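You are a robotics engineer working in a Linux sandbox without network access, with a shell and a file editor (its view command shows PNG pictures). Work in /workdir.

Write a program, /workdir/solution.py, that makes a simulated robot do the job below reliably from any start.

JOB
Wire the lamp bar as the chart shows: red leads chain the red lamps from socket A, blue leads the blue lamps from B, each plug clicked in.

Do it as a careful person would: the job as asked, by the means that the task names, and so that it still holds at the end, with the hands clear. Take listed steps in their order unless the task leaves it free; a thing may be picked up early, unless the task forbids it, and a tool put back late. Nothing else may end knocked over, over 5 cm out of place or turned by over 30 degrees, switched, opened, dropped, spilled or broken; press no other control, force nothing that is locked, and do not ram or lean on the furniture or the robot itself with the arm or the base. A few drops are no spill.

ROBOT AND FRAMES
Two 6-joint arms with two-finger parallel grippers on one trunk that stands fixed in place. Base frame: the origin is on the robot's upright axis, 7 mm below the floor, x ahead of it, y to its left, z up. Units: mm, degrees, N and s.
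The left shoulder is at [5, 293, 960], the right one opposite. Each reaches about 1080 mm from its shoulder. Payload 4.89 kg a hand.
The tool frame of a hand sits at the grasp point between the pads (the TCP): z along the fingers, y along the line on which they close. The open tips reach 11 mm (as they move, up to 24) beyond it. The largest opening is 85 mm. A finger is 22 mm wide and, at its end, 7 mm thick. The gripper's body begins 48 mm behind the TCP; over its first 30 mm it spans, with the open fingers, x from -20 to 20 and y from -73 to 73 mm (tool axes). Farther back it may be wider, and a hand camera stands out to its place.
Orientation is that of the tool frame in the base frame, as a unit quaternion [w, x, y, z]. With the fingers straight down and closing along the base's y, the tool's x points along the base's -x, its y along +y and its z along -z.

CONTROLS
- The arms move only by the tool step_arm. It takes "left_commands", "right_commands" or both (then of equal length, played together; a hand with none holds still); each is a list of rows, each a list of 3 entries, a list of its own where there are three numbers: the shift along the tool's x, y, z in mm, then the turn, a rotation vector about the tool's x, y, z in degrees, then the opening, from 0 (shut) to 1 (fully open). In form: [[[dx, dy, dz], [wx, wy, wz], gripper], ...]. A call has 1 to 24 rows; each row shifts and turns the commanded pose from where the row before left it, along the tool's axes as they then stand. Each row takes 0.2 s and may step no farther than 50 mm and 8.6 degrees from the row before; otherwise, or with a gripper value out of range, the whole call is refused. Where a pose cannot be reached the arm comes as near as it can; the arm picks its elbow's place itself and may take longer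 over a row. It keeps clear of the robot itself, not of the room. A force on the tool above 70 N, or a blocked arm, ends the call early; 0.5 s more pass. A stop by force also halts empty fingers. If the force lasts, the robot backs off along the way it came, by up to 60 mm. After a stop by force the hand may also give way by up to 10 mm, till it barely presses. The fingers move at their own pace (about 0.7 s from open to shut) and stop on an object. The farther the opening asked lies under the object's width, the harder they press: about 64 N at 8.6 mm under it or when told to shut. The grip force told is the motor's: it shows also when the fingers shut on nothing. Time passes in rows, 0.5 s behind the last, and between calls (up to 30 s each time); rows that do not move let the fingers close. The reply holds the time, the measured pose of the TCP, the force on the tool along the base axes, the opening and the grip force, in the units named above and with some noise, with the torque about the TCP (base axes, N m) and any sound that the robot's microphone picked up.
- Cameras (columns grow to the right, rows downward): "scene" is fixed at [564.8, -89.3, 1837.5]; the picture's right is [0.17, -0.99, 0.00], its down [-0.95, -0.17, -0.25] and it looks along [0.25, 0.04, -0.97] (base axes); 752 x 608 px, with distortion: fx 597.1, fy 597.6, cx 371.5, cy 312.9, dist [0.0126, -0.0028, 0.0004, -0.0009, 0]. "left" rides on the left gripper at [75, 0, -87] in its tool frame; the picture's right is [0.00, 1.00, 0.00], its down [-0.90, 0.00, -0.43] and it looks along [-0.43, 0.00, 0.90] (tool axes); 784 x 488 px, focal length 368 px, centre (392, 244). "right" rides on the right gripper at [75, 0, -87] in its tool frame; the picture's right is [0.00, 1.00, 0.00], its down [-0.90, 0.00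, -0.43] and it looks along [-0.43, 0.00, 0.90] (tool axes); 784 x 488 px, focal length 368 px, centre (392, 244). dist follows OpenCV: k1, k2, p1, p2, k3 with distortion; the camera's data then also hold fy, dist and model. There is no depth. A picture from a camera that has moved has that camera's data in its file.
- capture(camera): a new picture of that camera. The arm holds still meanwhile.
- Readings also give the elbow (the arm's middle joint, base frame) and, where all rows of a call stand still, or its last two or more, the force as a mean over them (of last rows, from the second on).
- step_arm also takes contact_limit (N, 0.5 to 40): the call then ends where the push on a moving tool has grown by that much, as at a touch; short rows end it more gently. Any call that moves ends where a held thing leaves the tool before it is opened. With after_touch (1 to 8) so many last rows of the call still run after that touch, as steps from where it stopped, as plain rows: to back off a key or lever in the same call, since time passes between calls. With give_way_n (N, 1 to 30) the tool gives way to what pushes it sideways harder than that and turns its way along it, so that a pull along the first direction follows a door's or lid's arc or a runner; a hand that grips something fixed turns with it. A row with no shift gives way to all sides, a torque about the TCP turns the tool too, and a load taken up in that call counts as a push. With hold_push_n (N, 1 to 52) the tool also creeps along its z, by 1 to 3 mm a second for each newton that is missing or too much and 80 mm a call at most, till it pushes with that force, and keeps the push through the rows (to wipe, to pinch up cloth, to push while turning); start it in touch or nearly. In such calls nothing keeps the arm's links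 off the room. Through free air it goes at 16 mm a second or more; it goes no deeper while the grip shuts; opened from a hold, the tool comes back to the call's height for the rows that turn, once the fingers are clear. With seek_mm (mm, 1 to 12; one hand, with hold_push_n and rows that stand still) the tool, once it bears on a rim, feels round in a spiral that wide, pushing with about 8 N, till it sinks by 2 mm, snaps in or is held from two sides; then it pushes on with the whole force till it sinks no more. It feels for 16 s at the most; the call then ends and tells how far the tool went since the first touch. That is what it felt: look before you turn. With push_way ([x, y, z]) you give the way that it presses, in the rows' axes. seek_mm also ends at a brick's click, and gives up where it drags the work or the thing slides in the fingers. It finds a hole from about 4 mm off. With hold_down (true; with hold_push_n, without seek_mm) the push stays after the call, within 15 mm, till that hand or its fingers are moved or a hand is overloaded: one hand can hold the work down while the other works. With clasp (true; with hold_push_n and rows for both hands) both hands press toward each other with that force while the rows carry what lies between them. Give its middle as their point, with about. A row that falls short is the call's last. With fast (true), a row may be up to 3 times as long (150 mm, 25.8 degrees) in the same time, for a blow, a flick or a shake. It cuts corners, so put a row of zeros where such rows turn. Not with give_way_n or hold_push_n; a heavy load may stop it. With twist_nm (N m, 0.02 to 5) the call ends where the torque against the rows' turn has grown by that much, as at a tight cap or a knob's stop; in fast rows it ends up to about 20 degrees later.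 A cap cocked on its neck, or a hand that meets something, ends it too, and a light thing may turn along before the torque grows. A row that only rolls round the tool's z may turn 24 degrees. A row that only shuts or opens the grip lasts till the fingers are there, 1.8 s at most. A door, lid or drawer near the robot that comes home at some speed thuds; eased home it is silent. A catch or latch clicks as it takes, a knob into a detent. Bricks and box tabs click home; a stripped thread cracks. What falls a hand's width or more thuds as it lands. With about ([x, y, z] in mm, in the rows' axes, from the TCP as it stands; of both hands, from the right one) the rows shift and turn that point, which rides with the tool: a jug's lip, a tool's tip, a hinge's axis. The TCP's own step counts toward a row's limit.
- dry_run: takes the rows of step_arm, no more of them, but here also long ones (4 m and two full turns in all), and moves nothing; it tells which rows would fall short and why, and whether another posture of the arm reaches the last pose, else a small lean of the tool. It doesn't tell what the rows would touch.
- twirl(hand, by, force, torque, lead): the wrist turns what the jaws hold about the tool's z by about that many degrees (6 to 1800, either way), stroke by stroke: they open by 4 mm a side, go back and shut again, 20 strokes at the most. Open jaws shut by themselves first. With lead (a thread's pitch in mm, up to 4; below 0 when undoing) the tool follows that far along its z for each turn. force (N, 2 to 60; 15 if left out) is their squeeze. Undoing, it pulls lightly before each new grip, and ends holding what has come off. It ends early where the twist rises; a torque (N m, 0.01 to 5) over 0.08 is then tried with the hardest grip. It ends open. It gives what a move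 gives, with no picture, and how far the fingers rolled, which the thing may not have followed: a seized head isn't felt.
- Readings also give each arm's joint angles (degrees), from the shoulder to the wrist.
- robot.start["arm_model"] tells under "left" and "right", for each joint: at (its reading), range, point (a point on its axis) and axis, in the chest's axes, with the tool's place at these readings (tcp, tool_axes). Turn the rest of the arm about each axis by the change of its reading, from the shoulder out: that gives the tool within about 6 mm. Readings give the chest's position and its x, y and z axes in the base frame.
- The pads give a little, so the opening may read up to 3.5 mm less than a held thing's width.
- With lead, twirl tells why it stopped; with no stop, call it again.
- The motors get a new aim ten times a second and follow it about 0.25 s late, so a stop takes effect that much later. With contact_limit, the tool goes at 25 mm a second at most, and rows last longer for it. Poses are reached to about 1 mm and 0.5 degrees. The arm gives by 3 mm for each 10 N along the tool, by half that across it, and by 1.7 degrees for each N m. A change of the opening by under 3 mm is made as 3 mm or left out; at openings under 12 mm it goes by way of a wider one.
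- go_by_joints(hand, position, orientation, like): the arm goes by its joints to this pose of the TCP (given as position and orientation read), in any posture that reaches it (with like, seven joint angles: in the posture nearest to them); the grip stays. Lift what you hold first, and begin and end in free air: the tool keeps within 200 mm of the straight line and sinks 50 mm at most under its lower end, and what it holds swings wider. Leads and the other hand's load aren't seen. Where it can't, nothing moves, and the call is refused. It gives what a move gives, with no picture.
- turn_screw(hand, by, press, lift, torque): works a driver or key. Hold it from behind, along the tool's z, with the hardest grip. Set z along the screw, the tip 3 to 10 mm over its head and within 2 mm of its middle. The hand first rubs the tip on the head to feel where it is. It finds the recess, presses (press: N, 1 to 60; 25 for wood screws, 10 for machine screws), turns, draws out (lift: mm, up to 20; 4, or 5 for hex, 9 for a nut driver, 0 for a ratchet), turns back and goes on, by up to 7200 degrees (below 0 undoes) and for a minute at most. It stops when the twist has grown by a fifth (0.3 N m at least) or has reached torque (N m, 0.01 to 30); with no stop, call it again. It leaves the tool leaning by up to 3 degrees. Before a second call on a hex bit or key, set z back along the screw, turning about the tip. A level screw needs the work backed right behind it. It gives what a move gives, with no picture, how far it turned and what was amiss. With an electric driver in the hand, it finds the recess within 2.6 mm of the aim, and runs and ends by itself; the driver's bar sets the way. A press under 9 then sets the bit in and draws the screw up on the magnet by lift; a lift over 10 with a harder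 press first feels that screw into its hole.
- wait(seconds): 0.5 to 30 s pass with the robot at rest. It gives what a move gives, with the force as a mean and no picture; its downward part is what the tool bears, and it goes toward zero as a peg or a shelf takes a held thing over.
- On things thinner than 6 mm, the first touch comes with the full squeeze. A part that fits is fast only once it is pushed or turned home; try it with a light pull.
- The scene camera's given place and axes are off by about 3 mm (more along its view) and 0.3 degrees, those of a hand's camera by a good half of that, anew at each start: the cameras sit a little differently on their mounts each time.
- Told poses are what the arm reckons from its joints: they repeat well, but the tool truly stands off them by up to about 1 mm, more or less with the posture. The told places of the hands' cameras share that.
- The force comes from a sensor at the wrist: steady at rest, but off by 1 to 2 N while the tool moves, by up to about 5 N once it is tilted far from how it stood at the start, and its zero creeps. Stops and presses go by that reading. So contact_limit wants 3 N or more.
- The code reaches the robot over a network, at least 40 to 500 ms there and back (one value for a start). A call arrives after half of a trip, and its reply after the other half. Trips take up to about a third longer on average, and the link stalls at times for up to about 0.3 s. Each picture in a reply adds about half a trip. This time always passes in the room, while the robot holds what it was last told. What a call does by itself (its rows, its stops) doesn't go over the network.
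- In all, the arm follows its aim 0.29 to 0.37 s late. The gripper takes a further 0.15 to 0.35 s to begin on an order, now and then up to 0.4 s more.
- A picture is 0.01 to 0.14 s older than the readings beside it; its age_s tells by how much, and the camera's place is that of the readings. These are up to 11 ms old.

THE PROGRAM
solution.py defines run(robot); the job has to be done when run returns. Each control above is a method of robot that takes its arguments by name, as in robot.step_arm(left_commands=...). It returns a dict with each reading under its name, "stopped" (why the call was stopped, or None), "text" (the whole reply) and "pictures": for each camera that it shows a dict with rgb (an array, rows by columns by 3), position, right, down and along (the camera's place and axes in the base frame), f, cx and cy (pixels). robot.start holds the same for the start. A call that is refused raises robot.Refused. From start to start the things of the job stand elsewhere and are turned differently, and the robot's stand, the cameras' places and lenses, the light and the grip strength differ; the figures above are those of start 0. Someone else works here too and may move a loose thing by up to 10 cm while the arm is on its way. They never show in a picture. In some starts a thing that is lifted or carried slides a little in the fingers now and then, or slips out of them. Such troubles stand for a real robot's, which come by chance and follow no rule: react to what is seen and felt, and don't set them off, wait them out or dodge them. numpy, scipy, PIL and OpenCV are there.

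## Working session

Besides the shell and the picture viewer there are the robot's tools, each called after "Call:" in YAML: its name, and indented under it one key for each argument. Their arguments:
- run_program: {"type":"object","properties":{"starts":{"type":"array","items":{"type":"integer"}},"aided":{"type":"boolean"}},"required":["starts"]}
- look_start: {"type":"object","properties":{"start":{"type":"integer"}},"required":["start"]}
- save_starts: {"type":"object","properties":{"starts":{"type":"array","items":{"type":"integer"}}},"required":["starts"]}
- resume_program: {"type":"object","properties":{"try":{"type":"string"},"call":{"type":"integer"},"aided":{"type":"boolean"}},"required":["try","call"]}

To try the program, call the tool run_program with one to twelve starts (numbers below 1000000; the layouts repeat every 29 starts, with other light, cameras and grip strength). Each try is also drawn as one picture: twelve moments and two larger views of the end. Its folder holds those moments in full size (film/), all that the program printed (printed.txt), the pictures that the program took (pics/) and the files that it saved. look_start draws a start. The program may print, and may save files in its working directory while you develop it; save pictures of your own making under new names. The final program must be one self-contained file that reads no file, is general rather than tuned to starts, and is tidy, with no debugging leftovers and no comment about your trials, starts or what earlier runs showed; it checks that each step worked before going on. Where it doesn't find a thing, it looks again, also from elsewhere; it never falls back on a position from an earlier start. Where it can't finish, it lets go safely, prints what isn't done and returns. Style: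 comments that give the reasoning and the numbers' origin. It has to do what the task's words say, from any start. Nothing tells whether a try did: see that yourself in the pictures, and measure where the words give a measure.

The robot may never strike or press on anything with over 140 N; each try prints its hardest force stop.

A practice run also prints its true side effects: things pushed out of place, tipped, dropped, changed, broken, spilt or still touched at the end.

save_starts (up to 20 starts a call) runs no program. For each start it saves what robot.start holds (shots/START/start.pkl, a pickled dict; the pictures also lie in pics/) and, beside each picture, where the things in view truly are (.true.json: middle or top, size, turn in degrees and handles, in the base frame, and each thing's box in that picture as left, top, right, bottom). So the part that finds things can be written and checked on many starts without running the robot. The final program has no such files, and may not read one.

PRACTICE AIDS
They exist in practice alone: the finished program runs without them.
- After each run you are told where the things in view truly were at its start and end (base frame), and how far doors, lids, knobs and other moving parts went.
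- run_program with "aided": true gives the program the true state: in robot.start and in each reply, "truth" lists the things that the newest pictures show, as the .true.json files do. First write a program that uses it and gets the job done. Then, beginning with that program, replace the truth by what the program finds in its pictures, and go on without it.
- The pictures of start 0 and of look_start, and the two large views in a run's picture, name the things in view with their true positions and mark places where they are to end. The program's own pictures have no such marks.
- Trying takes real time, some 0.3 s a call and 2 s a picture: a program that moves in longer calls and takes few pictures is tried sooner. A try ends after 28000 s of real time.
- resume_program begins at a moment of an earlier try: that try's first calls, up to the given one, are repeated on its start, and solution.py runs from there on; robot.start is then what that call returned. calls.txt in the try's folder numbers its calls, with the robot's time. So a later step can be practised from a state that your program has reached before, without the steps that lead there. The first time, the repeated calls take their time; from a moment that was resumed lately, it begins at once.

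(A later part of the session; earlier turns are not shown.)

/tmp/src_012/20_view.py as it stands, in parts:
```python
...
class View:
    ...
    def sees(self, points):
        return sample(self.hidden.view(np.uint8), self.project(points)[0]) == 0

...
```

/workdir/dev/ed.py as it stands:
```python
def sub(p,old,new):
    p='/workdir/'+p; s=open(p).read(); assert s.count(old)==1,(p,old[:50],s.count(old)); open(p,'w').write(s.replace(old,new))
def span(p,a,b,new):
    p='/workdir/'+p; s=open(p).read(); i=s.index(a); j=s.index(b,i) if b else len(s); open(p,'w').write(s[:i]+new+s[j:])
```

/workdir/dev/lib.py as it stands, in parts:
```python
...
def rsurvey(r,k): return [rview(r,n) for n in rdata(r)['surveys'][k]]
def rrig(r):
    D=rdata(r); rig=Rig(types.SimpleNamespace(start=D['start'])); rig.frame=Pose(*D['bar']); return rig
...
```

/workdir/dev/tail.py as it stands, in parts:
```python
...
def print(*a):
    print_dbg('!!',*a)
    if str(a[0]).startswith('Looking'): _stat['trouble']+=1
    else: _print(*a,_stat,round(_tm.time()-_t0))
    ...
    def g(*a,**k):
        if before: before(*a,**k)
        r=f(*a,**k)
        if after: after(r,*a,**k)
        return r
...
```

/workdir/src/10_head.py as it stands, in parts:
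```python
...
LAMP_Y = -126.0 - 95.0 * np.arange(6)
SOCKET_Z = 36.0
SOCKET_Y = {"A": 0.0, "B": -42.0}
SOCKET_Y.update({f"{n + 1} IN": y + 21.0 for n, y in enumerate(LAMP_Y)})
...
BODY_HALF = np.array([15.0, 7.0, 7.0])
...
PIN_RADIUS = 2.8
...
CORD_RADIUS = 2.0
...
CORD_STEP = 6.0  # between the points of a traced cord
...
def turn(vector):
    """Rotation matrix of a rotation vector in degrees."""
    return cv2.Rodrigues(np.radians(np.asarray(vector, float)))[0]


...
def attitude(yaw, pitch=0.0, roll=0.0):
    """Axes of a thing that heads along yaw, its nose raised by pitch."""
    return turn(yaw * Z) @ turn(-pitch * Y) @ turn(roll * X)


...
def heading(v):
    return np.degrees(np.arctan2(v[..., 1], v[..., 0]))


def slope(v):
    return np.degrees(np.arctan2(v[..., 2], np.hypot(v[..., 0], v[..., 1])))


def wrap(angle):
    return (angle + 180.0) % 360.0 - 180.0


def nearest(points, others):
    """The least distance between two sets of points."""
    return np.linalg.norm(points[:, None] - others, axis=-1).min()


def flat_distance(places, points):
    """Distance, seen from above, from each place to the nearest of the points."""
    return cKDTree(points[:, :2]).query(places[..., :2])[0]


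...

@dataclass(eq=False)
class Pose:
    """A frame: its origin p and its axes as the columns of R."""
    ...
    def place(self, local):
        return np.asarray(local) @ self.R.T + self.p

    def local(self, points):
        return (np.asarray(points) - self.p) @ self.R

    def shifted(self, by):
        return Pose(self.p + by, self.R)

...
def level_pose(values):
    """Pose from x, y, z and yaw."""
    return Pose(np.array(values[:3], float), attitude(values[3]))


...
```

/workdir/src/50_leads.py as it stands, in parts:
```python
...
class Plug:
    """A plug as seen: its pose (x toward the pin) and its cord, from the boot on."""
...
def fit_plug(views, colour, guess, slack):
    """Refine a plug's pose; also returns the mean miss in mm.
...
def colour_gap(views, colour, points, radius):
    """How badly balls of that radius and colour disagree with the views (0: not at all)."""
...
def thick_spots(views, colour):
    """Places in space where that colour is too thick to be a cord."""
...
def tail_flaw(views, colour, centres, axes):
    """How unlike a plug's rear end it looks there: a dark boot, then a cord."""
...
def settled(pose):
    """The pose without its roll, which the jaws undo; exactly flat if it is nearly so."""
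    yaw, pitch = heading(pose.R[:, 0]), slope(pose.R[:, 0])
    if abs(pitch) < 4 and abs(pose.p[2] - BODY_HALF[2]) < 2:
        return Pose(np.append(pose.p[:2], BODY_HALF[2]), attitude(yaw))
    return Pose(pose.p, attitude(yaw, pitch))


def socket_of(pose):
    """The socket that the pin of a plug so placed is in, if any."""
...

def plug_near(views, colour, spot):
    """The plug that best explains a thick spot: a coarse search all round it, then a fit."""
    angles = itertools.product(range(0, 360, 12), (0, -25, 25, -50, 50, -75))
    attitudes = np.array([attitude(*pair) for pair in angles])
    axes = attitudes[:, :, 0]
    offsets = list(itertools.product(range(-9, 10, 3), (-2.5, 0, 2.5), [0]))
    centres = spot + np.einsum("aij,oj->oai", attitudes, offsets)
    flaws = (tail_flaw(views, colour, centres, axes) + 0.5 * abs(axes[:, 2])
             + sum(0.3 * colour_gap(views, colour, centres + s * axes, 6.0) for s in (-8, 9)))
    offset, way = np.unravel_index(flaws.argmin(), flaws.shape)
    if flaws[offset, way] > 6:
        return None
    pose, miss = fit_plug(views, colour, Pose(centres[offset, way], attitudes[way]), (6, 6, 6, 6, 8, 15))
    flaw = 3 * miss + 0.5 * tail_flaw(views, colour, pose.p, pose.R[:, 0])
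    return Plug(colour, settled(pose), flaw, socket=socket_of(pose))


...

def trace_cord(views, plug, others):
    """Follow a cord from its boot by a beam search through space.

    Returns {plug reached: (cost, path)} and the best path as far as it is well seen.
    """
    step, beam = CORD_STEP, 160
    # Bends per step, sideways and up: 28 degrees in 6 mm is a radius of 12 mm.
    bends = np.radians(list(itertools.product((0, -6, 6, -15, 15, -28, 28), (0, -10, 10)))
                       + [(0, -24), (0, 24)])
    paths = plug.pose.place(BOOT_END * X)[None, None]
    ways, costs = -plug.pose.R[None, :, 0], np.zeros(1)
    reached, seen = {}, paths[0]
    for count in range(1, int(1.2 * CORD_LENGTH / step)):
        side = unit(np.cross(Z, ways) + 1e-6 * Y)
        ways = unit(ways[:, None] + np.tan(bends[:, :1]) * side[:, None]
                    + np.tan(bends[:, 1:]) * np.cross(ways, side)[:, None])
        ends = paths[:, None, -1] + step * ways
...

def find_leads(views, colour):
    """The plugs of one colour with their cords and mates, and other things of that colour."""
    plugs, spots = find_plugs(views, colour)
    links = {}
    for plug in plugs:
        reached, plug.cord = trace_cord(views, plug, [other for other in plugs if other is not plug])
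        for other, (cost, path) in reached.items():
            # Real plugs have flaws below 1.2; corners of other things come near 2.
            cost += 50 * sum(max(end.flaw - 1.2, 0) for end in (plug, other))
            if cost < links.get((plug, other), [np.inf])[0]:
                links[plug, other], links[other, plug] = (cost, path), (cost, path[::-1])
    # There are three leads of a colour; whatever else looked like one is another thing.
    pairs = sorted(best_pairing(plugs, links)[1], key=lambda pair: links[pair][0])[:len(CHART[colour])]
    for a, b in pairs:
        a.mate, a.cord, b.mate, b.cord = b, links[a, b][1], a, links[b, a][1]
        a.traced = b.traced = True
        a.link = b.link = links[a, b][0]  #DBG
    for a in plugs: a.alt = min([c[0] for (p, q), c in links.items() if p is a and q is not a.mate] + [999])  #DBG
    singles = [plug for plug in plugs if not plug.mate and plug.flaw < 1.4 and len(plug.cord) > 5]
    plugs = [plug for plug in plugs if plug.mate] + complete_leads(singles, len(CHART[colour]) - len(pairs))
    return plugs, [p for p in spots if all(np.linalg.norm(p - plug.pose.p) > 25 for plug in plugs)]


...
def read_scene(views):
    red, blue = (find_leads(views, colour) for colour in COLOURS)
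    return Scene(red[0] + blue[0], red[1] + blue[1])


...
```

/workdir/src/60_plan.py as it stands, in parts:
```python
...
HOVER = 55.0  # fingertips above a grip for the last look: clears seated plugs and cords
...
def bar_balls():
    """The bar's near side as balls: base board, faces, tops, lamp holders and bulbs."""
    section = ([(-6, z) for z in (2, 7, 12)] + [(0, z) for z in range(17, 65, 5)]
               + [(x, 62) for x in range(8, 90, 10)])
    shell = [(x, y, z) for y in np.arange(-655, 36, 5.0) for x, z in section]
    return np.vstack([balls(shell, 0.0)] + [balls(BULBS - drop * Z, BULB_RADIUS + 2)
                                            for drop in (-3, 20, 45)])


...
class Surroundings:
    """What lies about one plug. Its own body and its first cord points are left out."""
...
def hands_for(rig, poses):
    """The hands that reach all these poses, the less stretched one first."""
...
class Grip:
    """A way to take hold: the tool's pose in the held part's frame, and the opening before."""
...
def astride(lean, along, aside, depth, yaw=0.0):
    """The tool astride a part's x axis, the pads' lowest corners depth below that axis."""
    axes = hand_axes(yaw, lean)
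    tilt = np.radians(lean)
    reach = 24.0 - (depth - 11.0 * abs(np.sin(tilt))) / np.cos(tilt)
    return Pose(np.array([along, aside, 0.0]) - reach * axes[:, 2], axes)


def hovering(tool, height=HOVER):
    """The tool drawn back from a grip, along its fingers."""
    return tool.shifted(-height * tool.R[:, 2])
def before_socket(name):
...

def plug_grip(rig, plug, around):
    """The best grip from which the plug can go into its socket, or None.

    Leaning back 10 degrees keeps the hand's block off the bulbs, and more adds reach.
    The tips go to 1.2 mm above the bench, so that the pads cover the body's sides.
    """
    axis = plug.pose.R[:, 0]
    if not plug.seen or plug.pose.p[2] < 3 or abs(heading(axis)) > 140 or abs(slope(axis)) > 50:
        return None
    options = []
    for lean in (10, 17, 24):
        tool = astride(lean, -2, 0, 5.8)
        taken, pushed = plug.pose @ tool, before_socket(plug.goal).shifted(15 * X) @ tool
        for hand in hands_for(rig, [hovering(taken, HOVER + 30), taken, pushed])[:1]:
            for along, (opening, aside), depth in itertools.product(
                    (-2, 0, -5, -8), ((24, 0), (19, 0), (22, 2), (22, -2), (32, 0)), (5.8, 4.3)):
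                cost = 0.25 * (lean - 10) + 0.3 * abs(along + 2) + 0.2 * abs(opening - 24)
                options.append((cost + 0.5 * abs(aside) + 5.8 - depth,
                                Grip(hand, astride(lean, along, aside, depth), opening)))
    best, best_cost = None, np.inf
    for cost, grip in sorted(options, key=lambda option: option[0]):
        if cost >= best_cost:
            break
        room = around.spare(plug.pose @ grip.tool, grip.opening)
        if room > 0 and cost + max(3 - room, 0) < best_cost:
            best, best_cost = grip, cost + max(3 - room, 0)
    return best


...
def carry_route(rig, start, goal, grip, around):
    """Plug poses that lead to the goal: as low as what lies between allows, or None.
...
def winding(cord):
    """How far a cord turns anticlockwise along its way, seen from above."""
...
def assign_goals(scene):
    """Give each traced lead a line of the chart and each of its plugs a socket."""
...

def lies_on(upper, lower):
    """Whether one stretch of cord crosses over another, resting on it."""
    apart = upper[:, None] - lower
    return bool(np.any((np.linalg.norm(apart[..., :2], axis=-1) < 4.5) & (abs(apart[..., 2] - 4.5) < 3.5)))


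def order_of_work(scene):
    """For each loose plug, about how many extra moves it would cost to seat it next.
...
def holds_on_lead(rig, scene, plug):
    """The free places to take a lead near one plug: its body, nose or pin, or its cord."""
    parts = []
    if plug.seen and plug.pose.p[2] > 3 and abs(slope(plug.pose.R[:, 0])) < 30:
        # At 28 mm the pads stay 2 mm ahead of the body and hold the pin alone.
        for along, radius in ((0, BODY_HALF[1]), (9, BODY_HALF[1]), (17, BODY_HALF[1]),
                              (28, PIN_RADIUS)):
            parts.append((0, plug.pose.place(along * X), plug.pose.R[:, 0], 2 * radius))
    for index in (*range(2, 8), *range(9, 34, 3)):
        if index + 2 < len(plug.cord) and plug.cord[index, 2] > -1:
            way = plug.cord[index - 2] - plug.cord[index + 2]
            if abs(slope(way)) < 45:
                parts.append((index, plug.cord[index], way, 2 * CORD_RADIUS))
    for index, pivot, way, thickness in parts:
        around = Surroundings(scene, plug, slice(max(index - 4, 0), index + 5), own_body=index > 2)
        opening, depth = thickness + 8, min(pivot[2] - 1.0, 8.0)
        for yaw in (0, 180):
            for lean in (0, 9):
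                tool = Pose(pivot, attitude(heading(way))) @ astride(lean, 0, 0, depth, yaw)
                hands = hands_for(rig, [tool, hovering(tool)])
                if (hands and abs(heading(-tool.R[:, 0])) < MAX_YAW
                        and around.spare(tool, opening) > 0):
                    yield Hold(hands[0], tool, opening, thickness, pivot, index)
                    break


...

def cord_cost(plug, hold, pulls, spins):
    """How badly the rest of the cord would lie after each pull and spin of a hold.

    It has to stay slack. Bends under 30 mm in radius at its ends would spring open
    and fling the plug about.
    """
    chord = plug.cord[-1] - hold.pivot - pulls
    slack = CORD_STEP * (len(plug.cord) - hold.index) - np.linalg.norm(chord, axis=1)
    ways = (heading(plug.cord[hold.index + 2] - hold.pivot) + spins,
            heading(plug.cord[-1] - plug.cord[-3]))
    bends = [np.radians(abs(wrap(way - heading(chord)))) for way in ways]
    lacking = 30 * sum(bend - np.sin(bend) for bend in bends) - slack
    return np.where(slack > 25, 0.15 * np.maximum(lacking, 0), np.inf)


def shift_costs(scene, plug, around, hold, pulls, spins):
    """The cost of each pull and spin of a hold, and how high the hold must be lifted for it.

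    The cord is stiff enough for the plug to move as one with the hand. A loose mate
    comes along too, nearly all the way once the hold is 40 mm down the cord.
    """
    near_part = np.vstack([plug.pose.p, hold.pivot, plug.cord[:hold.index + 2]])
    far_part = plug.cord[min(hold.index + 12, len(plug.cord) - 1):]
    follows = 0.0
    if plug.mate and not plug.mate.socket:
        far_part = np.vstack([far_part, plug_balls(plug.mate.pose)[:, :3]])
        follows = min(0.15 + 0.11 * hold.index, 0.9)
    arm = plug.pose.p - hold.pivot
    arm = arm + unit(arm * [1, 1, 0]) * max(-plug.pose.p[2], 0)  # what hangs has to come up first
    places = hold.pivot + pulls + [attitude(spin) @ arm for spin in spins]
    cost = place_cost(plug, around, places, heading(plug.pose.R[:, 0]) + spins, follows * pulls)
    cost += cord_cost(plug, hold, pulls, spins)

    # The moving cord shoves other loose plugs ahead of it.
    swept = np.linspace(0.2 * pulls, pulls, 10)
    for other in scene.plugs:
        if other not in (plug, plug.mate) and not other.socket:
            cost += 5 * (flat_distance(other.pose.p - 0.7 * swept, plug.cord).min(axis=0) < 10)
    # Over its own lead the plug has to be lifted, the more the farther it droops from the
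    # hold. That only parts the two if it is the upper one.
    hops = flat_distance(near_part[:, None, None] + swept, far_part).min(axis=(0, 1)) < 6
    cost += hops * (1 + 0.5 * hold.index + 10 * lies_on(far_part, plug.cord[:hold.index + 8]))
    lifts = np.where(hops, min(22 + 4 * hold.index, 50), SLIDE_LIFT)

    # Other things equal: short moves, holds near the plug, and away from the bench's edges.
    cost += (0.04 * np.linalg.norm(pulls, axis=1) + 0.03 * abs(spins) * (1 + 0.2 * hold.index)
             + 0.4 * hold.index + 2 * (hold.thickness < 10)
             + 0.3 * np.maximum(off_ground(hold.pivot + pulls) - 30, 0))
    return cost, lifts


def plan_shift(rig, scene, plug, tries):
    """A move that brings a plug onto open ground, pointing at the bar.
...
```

View /workdir/v/a.png

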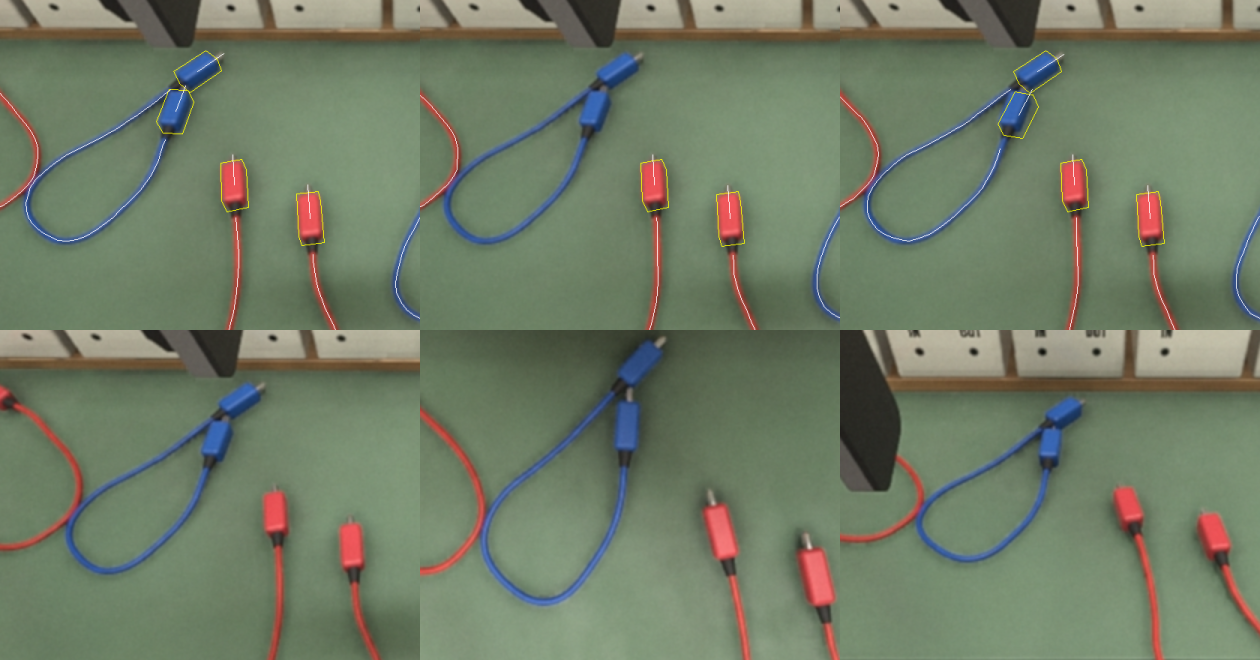

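```bash
cd /workdir/dev; cat > b.py <<'E'
from ed import *
span('src/50_leads.py','def plug_near(','def trace_cord(','''def closest_views(views, place):
    return sorted((view for view in views if view.sees(place)),
                  key=lambda view: np.linalg.norm(view.camera.p - place))[:5]


def fitted_plug(views, colour, guess):
    pose, miss = fit_plug(views, colour, guess, (6, 6, 6, 6, 8, 15))
    flaw = 3 * miss + 0.5 * tail_flaw(views, colour, pose.p, pose.R[:, 0])
    return Plug(colour, settled(pose), flaw, socket=socket_of(pose))


def plug_near(views, colour, spot):
    """The plug that best explains a thick spot: a coarse search all round it, then a fit."""
    angles = itertools.product(range(0, 360, 12), (0, -25, 25, -50, 50, -75))
    attitudes = np.array([attitude(*pair) for pair in angles])
    axes = attitudes[:, :, 0]
    offsets = list(itertools.product(range(-9, 10, 3), (-2.5, 0, 2.5), [0]))
    centres = spot + np.einsum("aij,oj->oai", attitudes, offsets)
    flaws = (tail_flaw(views, colour, centres, axes) + 0.5 * abs(axes[:, 2])
             + sum(0.3 * colour_gap(views, colour, centres + s * axes, 6.0) for s in (-8, 9)))
    offset, way = np.unravel_index(flaws.argmin(), flaws.shape)
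    if flaws[offset, way] > 6:
        return None
    return fitted_plug(views, colour, Pose(centres[offset, way], attitudes[way]))


def find_plugs(views, colour):
    """The plugs of one colour, best first, and all its thick spots."""
    spots = thick_spots(views, colour)
    candidates = []
    for spot in spots:
        seeing = closest_views(views, spot)
        if len(seeing) < 2 or any(plug.flaw < 1 and np.all(abs(plug.pose.local(spot)) < BODY_HALF)
                                  for plug in candidates):
            continue
        plug = plug_near(seeing, colour, spot)
        # Even a fit with the ends mixed up finds the body's middle, a better place to start from.
        again = plug_near(seeing, colour, plug.pose.p) if plug and plug.flaw > 1 else None
        candidates += filter(None, (plug, again))
    plugs = []
    spine = np.linspace(-9, 9, 7)[:, None] * X
    for plug in sorted(candidates, key=lambda plug: plug.flaw):
        # Before the bar a poor fit may be a plug under cords; beyond its ends it is another thing.
        may_be_covered = (BAR_ENDS[0] - 30 < plug.pose.p[1] < BAR_ENDS[1] + 30
                          and sum(other.flaw < CLEAR_FIT for other in plugs) < 6)
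        apart = all(nearest(plug.pose.place(spine), other.pose.place(spine)) > 9 for other in plugs)
        if apart and plug.flaw < (3.5 if may_be_covered else CLEAR_FIT):
            plugs.append(plug)
    return plugs[:8], spots


''')
span('src/50_leads.py','def find_leads(','    # There are three leads','''def link_plugs(views, plugs):
    """Trace from each plug; returns {(plug, other): (cost, cord)} for those that may be joined.

    A pin that touches another boot looks like a boot itself, so a plug whose cord leads
    nowhere is tried the other way round, and exchanged in the list if that works well.
    """
    links = {}
    for n, plug in enumerate(plugs):
        others = plugs[:n] + plugs[n + 1:]
        reached, plug.cord = trace_cord(views, plug, others)
        seeing = closest_views(views, plug.pose.p)
        if seeing and not reached and not any(plug in pair for pair in links):
            turned = fitted_plug(seeing, plug.colour, plug.pose @ level_pose([0, 0, 0, 180]))
            found, turned.cord = trace_cord(views, turned, others)
            if turned.flaw < 2 and any(cost < 40 for cost, _ in found.values()):
                plugs[n], plug, reached = turned, turned, found
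        for other, (cost, path) in reached.items():
            cost += 50 * sum(max(end.flaw - CLEAR_FIT, 0) for end in (plug, other))
            # Two poor fits make a lead only with a well seen cord between them.
            believable = min(plug.flaw, other.flaw) < CLEAR_FIT or reached[other][0] < 25
            if believable and cost < links.get((plug, other), [np.inf])[0]:
                links[plug, other], links[other, plug] = (cost, path), (cost, path[::-1])
    return links


def find_leads(views, colour):
    """The plugs of one colour with their cords and mates, and other things of that colour."""
    plugs, spots = find_plugs(views, colour)
    links = link_plugs(views, plugs)
''')
sub('src/50_leads.py',"plug.flaw < 1.4 and len(plug.cord) > 5","plug.flaw < CLEAR_FIT and len(plug.cord) > 5")
sub('src/50_leads.py',"@dataclass(eq=False)\nclass Plug:","CLEAR_FIT = 1.3  # the flaw of a plug in plain sight is about 0.6, that of a box's corner over 1.5\n\n\n@dataclass(eq=False)\nclass Plug:")
sub('src/50_leads.py',"""    # Bends per step, sideways and up: 28 degrees in 6 mm is a radius of 12 mm.
""","""    # Bends per step, sideways and up: 28 degrees in 6 mm is a radius of 12 mm, 48 a kink.
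""")
sub('src/50_leads.py',"+ [(0, -24), (0, 24)])","+ [(0, -24), (0, 24), (0, -48), (0, 48), (-48, 0), (48, 0)])")
sub('src/10_head.py',"SOCKET_Z = 36.0\n","BAR_ENDS = (-655.0, 35.0)\nSOCKET_Z = 36.0\n")
sub('src/60_plan.py',"np.arange(-655, 36, 5.0)","np.arange(BAR_ENDS[0], BAR_ENDS[1] + 1, 5)")
span('src/60_plan.py','def plug_grip(','    best, best_cost = None','''def plug_grip(rig, plug, around):
    """The best grip from which the plug can go into its socket, or None.

    Leaning back 10 degrees keeps the hand's block off the bulbs; more adds reach, and
    keeps the hand near upright over a plug that stands on its nose. The tips go to
    1.2 mm above the bench, so that the pads cover the body's sides.
    """
    pitch = slope(plug.pose.R[:, 0])
    if not plug.seen or plug.pose.p[2] < 3:
        return None
    options = []
    for lean, middle in ((10, -2), (17, -2), (24, -2), (33, 0), (42, 3)):
        tool = astride(lean, middle, 0, 5.8)
        taken, pushed = plug.pose @ tool, before_socket(plug.goal).shifted(15 * X) @ tool
        hands = hands_for(rig, [hovering(taken, HOVER + 30), taken, pushed])
        if not hands or not -42 < pitch + lean < 60:
            continue
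        for along, (opening, aside), depth in itertools.product(
                (0, 2, -3, -6), ((24, 0), (19, 0), (22, 2), (22, -2), (32, 0)), (5.8, 4.3)):
            cost = (0.25 * (lean - 10) + 0.3 * max(-pitch - lean - 10, 0) + 0.3 * abs(along)
                    + 0.2 * abs(opening - 24) + 0.5 * abs(aside) + 5.8 - depth)
            tool = astride(lean, middle + along, aside, depth)
            options.append((cost, Grip(hands[0], tool, opening)))
''')
sub('src/60_plan.py',"""    if plug.seen and plug.pose.p[2] > 3 and abs(slope(plug.pose.R[:, 0])) < 30:
        # At 28 mm the pads stay 2 mm ahead of the body and hold the pin alone.
        for along, radius in ((0, BODY_HALF[1]), (9, BODY_HALF[1]), (17, BODY_HALF[1]),
                              (28, PIN_RADIUS)):
            parts.append((0, plug.pose.place(along * X), plug.pose.R[:, 0], 2 * radius))
""","""    if plug.seen and plug.pose.p[2] > 3:
        axis = plug.pose.R[:, 0]
        # At 28 mm the pads stay 2 mm ahead of the body and hold the pin alone.
        for along in (0, 9, 17, 28) if abs(slope(axis)) < 20 else (0,):
            radius = PIN_RADIUS if along == 28 else BODY_HALF[1]
            parts.append((0, plug.pose.p + along * axis, axis, 2 * radius))
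""")
sub('src/60_plan.py',"""    return np.where(slack > 25, 0.15 * np.maximum(lacking, 0), np.inf)
""","""    curl = abs(winding(plug.cord) - spins) - 220
    return np.where(slack > 25, 0.15 * np.maximum(lacking, 0) + 0.08 * np.maximum(curl, 0), np.inf)
""")
sub('src/60_plan.py',"""    and fling the plug about.
    \"\"\"""","""    and fling the plug about, and so would a curl well beyond a U's half turn.
    \"\"\"""")
sub('src/60_plan.py',"""            cost += 5 * (flat_distance(other.pose.p - 0.7 * swept, plug.cord).min(axis=0) < 10)
""","""            cost += 5 * (flat_distance(other.pose.p - 0.7 * swept, plug.cord).min(axis=0) < 10)
    # Taken back over a cord that it runs under, the lead would wrap round that and stay curled.
    for other, mate in scene.leads:
        if plug not in (other, mate) and lies_on(other.cord, plug.cord[hold.index:], gap=40):
            cost += 12 * (flat_distance(hold.pivot + swept, other.cord).min(axis=0) < 8)
""")
sub('src/60_plan.py','''def lies_on(upper, lower):
    """Whether one stretch of cord crosses over another, resting on it."""
    apart = upper[:, None] - lower
    return bool(np.any((np.linalg.norm(apart[..., :2], axis=-1) < 4.5) & (abs(apart[..., 2] - 4.5) < 3.5)))
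''','''def lies_on(upper, lower, gap=4.0):
    """Whether one stretch of cord crosses over another, at most that gap above it."""
    x, y, z = (upper[:, None] - lower).T
    return bool(np.any((np.hypot(x, y) < 4.5) & (z > 1) & (z < 2 * CORD_RADIUS + gap)))
''')
E
python3 b.py; cat > a.py <<'E'
from lib import *
from multiprocessing import Pool
def one(a):
    r,k=a; sc=read_scene(rsurvey(r,k)); assign_goals(sc); rig=rrig(r); o=f'{r} {k} {len(sc.plugs)} {sc.complete} '
    if r.endswith('31'):
        for p in order_of_work(sc):
            ar=Surroundings(sc,p); g=plug_grip(rig,p,ar); ro=g and carry_route(rig,p.pose,before_socket(p.goal),g,ar)
            o+=f'{heading(p.pose.R[:,0]):.0f} {slope(p.pose.R[:,0]):.0f} grip {g and (g.hand,round(-slope(g.tool.R[:,0])),g.opening)} {bool(ro)}'
            if not ro: print(k,end=' '); plan_shift(rig,sc,p,0)
    return o
if __name__=='__main__':
    print('\n'.join(Pool(2).map(one,[('015_start57',k) for k in (0,1,2,8,12)]+[('015_start31',k) for k in (11,13,14,15,16,17,18,19,23,24,26,32,33)])))
E
python3 a.py
```

```text
23 shift 28.3 idx 2 at -33.0 [180, 55, -35] lift 7.0
24 shift 34.0 idx 2 at -36.0 [140, 110, 110] lift 7.0
11 shift 8.1 idx 0 at 28.0 [160, 110, 0] lift 22.0
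14 shift 17.5 idx 0 at 0.0 [140, 55, 110] lift 22.0
15 shift 30.4 idx 2 at -37.0 [200, 80, -35] lift 7.0
26 shift 42.9 idx 4 at -42.0 [160, 110, -35] lift 7.0
015_start57 0 12 False 
015_start57 1 12 True 
015_start57 2 12 True 
015_start57 8 12 True 
015_start57 12 12 True 
015_start31 11 12 True -41 1 grip None False
015_start31 13 12 True -44 -76 grip ('right', 42, 24) True
015_start31 14 12 True 171 -38 grip None False
015_start31 15 12 True 91 -46 grip None False
015_start31 16 12 True 119 -55 grip ('right', 42, 24) True
015_start31 17 12 True -177 -53 grip ('left', 33, 24) True
015_start31 18 12 True 158 -46 grip ('right', 33, 24) True
015_start31 19 12 True 107 -49 grip ('right', 42, 24) True
015_start31 23 12 True 78 -55 grip None False
015_start31 24 12 True 141 -69 grip None False
015_start31 26 12 True 87 -63 grip None False
015_start31 32 12 True 
015_start31 33 12 True 
```

```bash
cd /workdir/dev; cat > b.py <<'E'
from ed import *
span('src/60_plan.py','def cord_cost(','def shift_costs','''def cord_cost(plug, around, hold, pulls, spins):
    """How badly the rest of the cord would lie after each pull and spin of a hold.

    It has to stay slack. Bends under 30 mm in radius would spring open and fling the
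    plug about, or stay as a kink; so would a curl well beyond a U's half turn.
    """
    def slack_and_lack(last):
        chord = plug.cord[last] - hold.pivot - pulls
        slack = CORD_STEP * (last - hold.index) - np.linalg.norm(chord, axis=1)
        ways = (heading(plug.cord[hold.index + 2] - hold.pivot) + spins,
                heading(plug.cord[last] - plug.cord[last - 2]))
        bends = [np.radians(abs(wrap(way - heading(chord)))) for way in ways]
        needed = 30 * sum(bend - np.sin(bend) for bend in bends)
        return slack, np.maximum(needed - np.maximum(slack, 0), 0)

    slack, lack = slack_and_lack(len(plug.cord) - 1)
    # Where it runs under another cord it has to bend as if it ended there.
    for guide in range(hold.index + 2, len(plug.cord) // 2):
        if lies_on(around.foreign[:, :3], plug.cord[guide:guide + 1], gap=40):
            lack = np.maximum(lack, slack_and_lack(guide)[1])
            break
    curl = np.maximum(abs(winding(plug.cord) - spins) - 220, 0)
    return np.where(slack > 20, 0.15 * lack + 0.08 * curl, np.inf)


''')
span('src/60_plan.py',"    # Taken back over a cord that it runs under","    # Over its own lead the plug","")
sub('src/60_plan.py',"cost += cord_cost(plug, hold,","cost += cord_cost(plug, around, hold,")
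E
python3 b.py; sed -i "s/\[('015_start57',k) for k in (0,1,2,8,12)\]+//; s/(11,13,14,15,16,17,18,19,23,24,26,32,33)/(11,14,15,23)/" a.py; python3 a.py; grep -n -A3 '^SURVEY 1[123] ' ../runs/015_start31/log.txt | grep -v '  \. ' | cut -c1-60; grep -B1 '^SURVEY 1[1247] ' ../runs/015_start31/log.txt | cut -c1-60; grep -B1 '^SURVEY 1[79] ' ../runs/014_start28/log.txt | cut -c1-60;  grep -B1 '^SURVEY 18 ' ../runs/013_start22/log.txt | cut -c1-60; sed -n '300,303p' ../runs/015_start31/calls.txt | cut -c1-100
```

```text
14 shift 19.1 idx 0 at 0.0 [100, 20, 110] lift 7.0
23 shift 34.1 idx 7 at -47.0 [80, 35, -35] lift 50.0
11 shift 10.6 idx 0 at 28.0 [200, 35, 0] lift 7.0
15 shift 27.6 idx 2 at -37.0 [120, 35, -35] lift 7.0
015_start31 11 12 True -41 1 grip None False
015_start31 14 12 True 171 -38 grip None False
015_start31 15 12 True 91 -46 grip None False
015_start31 23 12 True 78 -55 grip None False
345:SURVEY 11 views 8 plugs 12 leads 6 flaw 0.6 link 15 alt 
--
371:SURVEY 12 views 8 plugs 12 leads 6 flaw 0.64 link 14 alt
372:SURVEY 13 views 14 plugs 12 leads 6 flaw 1.23 link 30 al
    call 309 572.4 right [-70.1, -485.3, 200.2] F [0.2, -0.8
SURVEY 11 views 8 plugs 12 leads 6 flaw 0.6 link 15 alt 999 
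--
    call 331 616.0 right [-144.2, -479.9, 200.3] F [0.3, -0.
SURVEY 12 views 8 plugs 12 leads 6 flaw 0.64 link 14 alt 999
--
    call 362 671.7 right [-165.4, -469.6, 200.0] F [0.1, -0.
SURVEY 14 views 8 plugs 12 leads 6 flaw 0.64 link 20 alt 999
--
    call 428 796.2 right [-173.0, -495.0, 200.6] F [0.4, -0.
SURVEY 17 views 8 plugs 12 leads 6 flaw 0.65 link 19 alt 999
    call 412 770.7 left [-70.0, -1.0, 200.2] F [0.3, 0.0, -0
SURVEY 17 views 8 plugs 12 leads 6 flaw 0.66 link 9 alt 999 
--
    call 457 859.7 left [-203.6, -112.5, 200.2] F [0.3, 0.4,
SURVEY 19 views 8 plugs 12 leads 6 flaw 0.73 link 8 alt 999 
    call 473 858.0 right [-175.8, -443.7, 200.4] F [-0.3, 0.
SURVEY 18 views 8 plugs 12 leads 6 flaw 0.76 link 14 alt 999
300 553.8 s step_arm
301 554.0 s capture
302 555.2 s step_arm
303 557.1 s step_arm
```

```bash
cd /workdir && cat build.sh && wc -l src/*.py && cat src/10_head.py src/20_view.py src/30_robot.py
```

```text
cd /workdir
if [ "$1" = final ]; then cat src/[0-9]*.py | grep -v '#DBG' > solution.py; else cat src/[0-9]*.py dev/tail.py $1 > solution.py; fi
python3 -m py_compile solution.py
  147 src/10_head.py
   96 src/20_view.py
  147 src/30_robot.py
  209 src/40_bar.py
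  367 src/50_leads.py
  439 src/60_plan.py
  274 src/70_work.py
 1679 total
"""Wire the lamp bar: six leads, twelve barrel plugs, each pushed in till it clicks.

The bar is found by its bulbs, then exactly by its socket holes. From there on all
places are in the bar's frame: origin on the bench below socket A, x into the boxes,
y to the left, z up (mm, degrees). The work is a loop: survey the bench with both
hand cameras, rebuild every lead in 3D, make the one best move, and survey again.
So a lead that was moved, dragged along or dropped is simply found where it now is.
"""
import functools
import itertools
from collections import Counter
from dataclasses import dataclass, field

import cv2
import numpy as np
from scipy import ndimage
from scipy.optimize import least_squares
from scipy.spatial import cKDTree
from scipy.spatial.transform import Rotation

HANDS = ("left", "right")
COLOURS = ("red", "blue")
X, Y, Z = np.eye(3)

# The chart on the wall; of each pair the left socket comes first.
CHART = {"red": [("A", "1 IN"), ("1 OUT", "3 IN"), ("3 OUT", "5 IN")],
         "blue": [("B", "2 IN"), ("2 OUT", "4 IN"), ("4 OUT", "6 IN")]}

# The bar's make, triangulated from close pictures: lamp boxes every 95 mm, the two
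# sockets of a box 42 mm apart; lamps 5 and 6 end their chains and have no OUT.
LAMP_Y = -126.0 - 95.0 * np.arange(6)
BAR_ENDS = (-655.0, 35.0)
SOCKET_Z = 36.0
SOCKET_Y = {"A": 0.0, "B": -42.0}
SOCKET_Y.update({f"{n + 1} IN": y + 21.0 for n, y in enumerate(LAMP_Y)})
SOCKET_Y.update({f"{n + 1} OUT": y - 21.0 for n, y in enumerate(LAMP_Y[:4])})
SOCKETS = {name: np.array([0.0, y, SOCKET_Z]) for name, y in SOCKET_Y.items()}
BULBS = np.array([[57.0, y, 122.0] for y in LAMP_Y])
BULB_RADIUS = 22.0
HOLE_RADIUS = 3.0
BENCH_COLOUR = np.array([0.89, 1.0, 0.89])

# A lead's make, from the same pictures. Along a plug's axis, from the middle of its
# square body: the pin ends at +24.5, the black boot at -25, where the cord begins.
BODY_HALF = np.array([15.0, 7.0, 7.0])
EDGE_RADIUS = 3.0
PIN_END = 24.5
PIN_RADIUS = 2.8
BOOT_END = -25.0
CORD_RADIUS = 2.0
CORD_LENGTH = 264.0
CORD_STEP = 6.0  # between the points of a traced cord


class Trouble(Exception):
    """A step did not work out; the caller decides how to go on."""


# ------------------------------------------------------------------ geometry

def unit(v):
    return v / np.maximum(np.linalg.norm(v, axis=-1, keepdims=True), 1e-9)


def turn(vector):
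    """Rotation matrix of a rotation vector in degrees."""
    return cv2.Rodrigues(np.radians(np.asarray(vector, float)))[0]


def turn_vector(matrix):
    return Rotation.from_matrix(matrix).as_rotvec(degrees=True)


def attitude(yaw, pitch=0.0, roll=0.0):
    """Axes of a thing that heads along yaw, its nose raised by pitch."""
    return turn(yaw * Z) @ turn(-pitch * Y) @ turn(roll * X)


def hand_axes(yaw, lean=0.0, roll=0.0):
    """Tool axes with the fingers down, the camera behind and the wrist leaning back."""
    return attitude(yaw, lean, roll) @ np.diag([-1.0, 1.0, -1.0])


def heading(v):
    return np.degrees(np.arctan2(v[..., 1], v[..., 0]))


def slope(v):
    return np.degrees(np.arctan2(v[..., 2], np.hypot(v[..., 0], v[..., 1])))


def wrap(angle):
    return (angle + 180.0) % 360.0 - 180.0


def nearest(points, others):
    """The least distance between two sets of points."""
    return np.linalg.norm(points[:, None] - others, axis=-1).min()


def flat_distance(places, points):
    """Distance, seen from above, from each place to the nearest of the points."""
    return cKDTree(points[:, :2]).query(places[..., :2])[0]


def soften(miss, scale):
    """Residuals whose square grows only linearly beyond scale, so outliers pull little."""
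    return miss / (1 + (miss / scale) ** 2) ** 0.25


@dataclass(eq=False)
class Pose:
    """A frame: its origin p and its axes as the columns of R."""
    p: np.ndarray
    R: np.ndarray

    def __matmul__(self, other):
        return Pose(self.place(other.p), self.R @ other.R)

    def inverse(self):
        return Pose(-self.R.T @ self.p, self.R.T)

    def place(self, local):
        return np.asarray(local) @ self.R.T + self.p

    def local(self, points):
        return (np.asarray(points) - self.p) @ self.R

    def shifted(self, by):
        return Pose(self.p + by, self.R)

    def steps_to(self, goal, mm, degrees):
        """Evenly spaced poses up to the goal, no farther apart than mm and degrees."""
        spin = turn_vector(self.R.T @ goal.R)
        count = int(max(np.linalg.norm(goal.p - self.p) / mm, np.linalg.norm(spin) / degrees)) + 1
        return [Pose(self.p + (goal.p - self.p) * k / count, self.R @ turn(spin * k / count))
                for k in range(1, count + 1)]


def level_pose(values):
    """Pose from x, y, z and yaw."""
    return Pose(np.array(values[:3], float), attitude(values[3]))


IDENTITY = Pose(np.zeros(3), np.eye(3))


# ------------------------------------------------------------------ pictures

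def sample(image, uv):
    """Bilinear values of an image at the pixel places uv (any shape by 2)."""
    values = ndimage.map_coordinates(image, uv.reshape(-1, 2).T[::-1], order=1, mode="nearest")
    return values.reshape(uv.shape[:-1])


def signed_distance(mask):
    """Pixels to the mask's outline, positive inside."""
    mask = mask.astype(np.uint8)
    inside = cv2.distanceTransform(mask, cv2.DIST_L2, 5)
    outside = cv2.distanceTransform(1 - mask, cv2.DIST_L2, 5)
    signed = np.clip(np.where(mask > 0, inside - 0.5, 0.5 - outside), -200, 200)
    return cv2.GaussianBlur(signed, (0, 0), 0.6)


def colour_masks(rgb, cast, shaded=False):
    """Red and blue plastic, told by channel ratios, which shade hardly changes.

    With the camera's cast taken out, the red plastic reads about 0.42 and the blue 0.34,
    the bench -0.05, wood and flasher under 0.09. The limits lie near half way. In the
    deep shade between the fingers the blue falls to 0.11, against -0.03 for the pads.
    """
    even = cv2.GaussianBlur(rgb.astype(np.float32), (0, 0), 0.7) * np.float32(cast[1] / cast)
    r, g, b = cv2.split(even)
    return {"red": (r - g) / (r + g + 20) > 0.17,
            "blue": (2 * b - r - g) / (2 * b + r + g + 40) > (0.07 if shaded else 0.14)}


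class View:
    """One picture with its camera (axes: right, down, along), free of distortion."""

    def __init__(self, picture, cast=None, shaded=False):
        self.f = np.array([picture["f"], picture.get("fy", picture["f"])])
        self.centre = np.array([picture["cx"], picture["cy"]])
        self.rgb = np.asarray(picture["rgb"], np.uint8)
        if picture.get("dist") is not None:
            matrix = np.array([[self.f[0], 0, self.centre[0]],
                               [0, self.f[1], self.centre[1]], [0, 0, 1]])
            self.rgb = cv2.undistort(self.rgb, matrix, np.asarray(picture["dist"], float))
        axes = np.column_stack([picture[key] for key in ("right", "down", "along")])
        self.camera = self.told = Pose(np.asarray(picture["position"], float), axes)
        self.bright = self.rgb.max(axis=2).astype(np.float32)
        if cast is None:
            cast = np.median(self.rgb[::8, ::8], axis=(0, 1)) + 1.0  # the room is mostly grey
        self.masks = colour_masks(self.rgb, cast, shaded)
        self.hidden = np.ones(self.bright.shape, bool)
        self.hidden[2:-2, 2:-2] = False
        self.distances = {}

    def project(self, points, camera=None):
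        """Pixel places of the points, and the mm that a pixel spans at each."""
        local = (camera or self.camera).local(points)
        depth = np.maximum(local[..., 2:], 1.0)
        return self.centre + self.f * local[..., :2] / depth, depth[..., 0] / self.f[0]

    def rays(self, uv):
        flat = (np.asarray(uv) - self.centre) / self.f
        return unit(np.concatenate([flat, np.ones_like(flat[..., :1])], axis=-1) @ self.camera.R.T)

    def at_height(self, uv, z):
        rays = self.rays(uv)
        return self.camera.p + rays * (z - self.camera.p[2]) / np.minimum(rays[..., 2:], -1e-3)

    def sees(self, points):
        return sample(self.hidden.view(np.uint8), self.project(points)[0]) == 0

    def hide_fingers(self, tool, opening):
        cover = np.zeros(self.hidden.shape, np.uint8)
        for low, high in finger_boxes(opening):
            corners = np.array(list(itertools.product(*zip(low - 1.0, high + 1.0))))
            outline = cv2.convexHull(self.project(tool.place(corners))[0].round().astype(np.int32))
            cv2.fillConvexPoly(cover, outline, 1)
        self.hidden |= cover > 0

    def distance(self, colour):
        """Signed pixel distances to one colour; for None, to all that could cover a lead."""
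        if colour not in self.distances:
            mask = (self.masks[colour] & ~self.hidden if colour
                    else self.masks["red"] | self.masks["blue"] | self.hidden)
            self.distances[colour] = signed_distance(mask)
        return self.distances[colour]

    def inside(self, colour, points):
        """How deep (mm) the points show inside that colour: surely, and possibly covered."""
        uv, scale = self.project(points)
        beyond = 50.0 * np.any((uv < 0) | (uv >= self.hidden.shape[::-1]), axis=-1)
        return (sample(self.distance(colour), uv) * scale - beyond,
                sample(self.distance(None), uv) * scale + beyond)

    def plastic_brightness(self, colour):
        shades = self.bright[self.masks[colour]]
        return np.median(shades) if len(shades) else 150.0


# ------------------------------------------------------------------ the robot

OPEN = 85.0
TOUCH = 5.0  # N; just above what the wrist sensor is off by while it moves
TUG = 10.0  # N; a cord that pulls this hard is caught, long before it could tear
# The hand camera in the tool frame, as given: it looks 25.5 degrees toward the fingers.
CAMERA_AT = np.array([75.0, 0.0, -87.0])
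CAMERA_TILT = 25.5
# The hand's outline as boxes (low and high corner, tool frame), measured in pictures
# that one hand took of the other: palm, wrist, the block on its far side, the camera.
HAND_BOXES = np.array([[[-20, -45, -100], [20, 45, -48]], [[-38, -42, -250], [38, 42, -95]],
                       [[-55, -19, -122], [-30, 19, -81]], [[38, -20, -125], [97, 20, -81]]], float)


def finger_boxes(opening):
    """Tips, pads, pad roots, knuckles and links as boxes, each for both fingers."""
    # Half width, thickness and the span along z, with the fingers shut.
    parts = [(11, 7, 18, 24), (11, 12.5, -13, 18), (13, 19, -20, -13), (14, 34, -36, -20),
             (19, 58, -80, -36)]
    rise = 13.0 * (opening / OPEN) ** 2.5  # the fingers swing back by 13 mm as they open
    boxes = []
    for half, thick, top, end in parts:
        for inner in (opening / 2, -opening / 2 - thick):
            boxes.append([[-half, inner, top - rise], [half, inner + thick, end - rise]])
    return np.array(boxes)


class Rig:
    """Both arms and their cameras, spoken to in poses of the work frame."""

    def __init__(self, robot):
        self.robot = robot
        self.reading = dict(robot.start)
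        self.frame = IDENTITY
        self.mount = {hand: IDENTITY for hand in HANDS}
        self.cast = dict.fromkeys(HANDS)
        self.opening = {hand: min(self.width(hand), OPEN) for hand in HANDS}
        self.wary = False

    def measured(self, hand):
        w, x, y, z = self.reading[hand + "_orientation"]
        return Pose(np.array(self.reading[hand + "_position"], float),
                    Rotation.from_quat([x, y, z, w]).as_matrix())

    def pose(self, hand):
        return self.frame.inverse() @ self.measured(hand)

    def width(self, hand):
        return self.reading[hand + "_gripper_width"]

    def force(self, hand):
        return np.array(self.reading[hand + "_contact_force"]) @ self.frame.R

    def play(self, tracks, **options):
        """One step_arm call that steps from pose to pose of each track; returns its reply."""
        for hand, track in tracks.items():
            options[hand + "_commands"] = [
                [a.local(b.p).tolist(), turn_vector(a.R.T @ b.R).tolist(), self.opening[hand] / OPEN]
                for a, b in zip(track, track[1:])]
        try:
            reply = self.robot.step_arm(**options)
        except self.robot.Refused as refusal:
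            raise Trouble(f"a move was refused: {refusal}") from refusal
        self.reading.update(reply)
        return reply

    def move(self, routes, stride=40.0, rest=0, limit=None):
        """Take each hand through its list of poses; returns why it stopped, or None.

        With a limit (N) the move is slow and ends at a touch. Once a free move has met
        something, all moves get one for as long as the rig is wary.
        """
        tracks = {}
        for hand, route in routes.items():
            tracks[hand] = [self.pose(hand)]
            for goal in route:
                tracks[hand] += tracks[hand][-1].steps_to(goal, stride, 8.0)
        rows = max(map(len, tracks.values())) - 1 + rest
        tracks = {hand: track + track[-1:] * (rows + 1 - len(track)) for hand, track in tracks.items()}
        options = {"contact_limit": limit or TUG} if limit or self.wary else {}
        for first in range(0, rows, 24):
            part = {hand: track[first:first + 25] for hand, track in tracks.items()}
            stopped = self.play(part, **options)["stopped"]
            if stopped:
                self.wary |= not options
                return stopped
        return None

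    def travel(self, routes, **options):
        """A move that has to arrive."""
        stopped = self.move(routes, **options)
        if stopped:
            raise Trouble(stopped)
        for hand, route in routes.items():
            if np.linalg.norm(self.pose(hand).p - route[-1].p) > 8.0:
                raise Trouble(f"the {hand} hand fell short of its goal")

    def grip(self, hand, opening):
        self.opening[hand] = opening
        self.play({hand: [IDENTITY] * 2})

    def capture(self, camera):
        """A picture with its camera as told, in the base frame."""
        view = View(self.robot.capture(camera=camera)["pictures"][camera])
        if camera in HANDS:
            view.hide_fingers(self.measured(camera), self.width(camera))
        return view

    def look(self, hand, holding=False):
        """A hand's picture with its camera corrected and in the work frame."""
        view = View(self.robot.capture(camera=hand)["pictures"][hand], self.cast[hand], holding)
        view.camera = self.frame.inverse() @ view.camera @ self.mount[hand]
        if not holding:
            view.hide_fingers(self.pose(hand), self.width(hand))
        return view

    def stretch(self, hand, pose):
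        """Shoulder-to-wrist distance that a pose needs, as a share of the straight arm."""
        model = self.robot.start["arm_model"][hand]
        base, _, _, elbow, wrist, knee, flange = np.array(model["point"])
        tool = self.frame @ pose
        # The last two axes cross at a point that stands off the arm's upright plane.
        drop = abs((flange - knee) @ np.array(model["axis"][6]))
        tool_length = np.linalg.norm(np.array(model["tcp"]) - flange) + drop
        neck = abs((flange - knee) @ np.array(model["axis"][5]))
        offset = (knee - base) @ np.array(model["axis"][1])
        cross = tool.p - tool_length * tool.R[:, 2] - base - self.robot.start["chest position"]
        swing = np.arctan2(cross[1], cross[0]) - np.arcsin(offset / np.hypot(*cross[:2]))
        # The last joint turns 175 degrees either way from the arm's plane.
        if abs(heading(-pose.R[:, 0]) + heading(self.frame.R[:, 0]) - np.degrees(swing)) > 160:
            return np.inf
        normal = np.array([-np.sin(swing), np.cos(swing), 0.0])
        reach = cross - offset * normal - neck * unit(np.cross(tool.R[:, 2], normal))
        return np.linalg.norm(reach) / (np.linalg.norm(elbow - base) + np.linalg.norm(wrist - elbow))

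    def viewpoint(self, hand, eye, target):
        """The tool pose with the camera at eye, looking at target; farther back if out of reach."""
        for back in np.arange(0, 200, 15.0):
            sight = np.subtract(target, eye) + back * X
            from_down = np.degrees(np.arctan2(np.hypot(*sight[:2]), -sight[2]))
            axes = hand_axes(heading(sight), from_down - CAMERA_TILT)
            pose = Pose(target - sight - axes @ CAMERA_AT, axes)
            if self.stretch(hand, pose) < 0.96:
                break
        return pose
```

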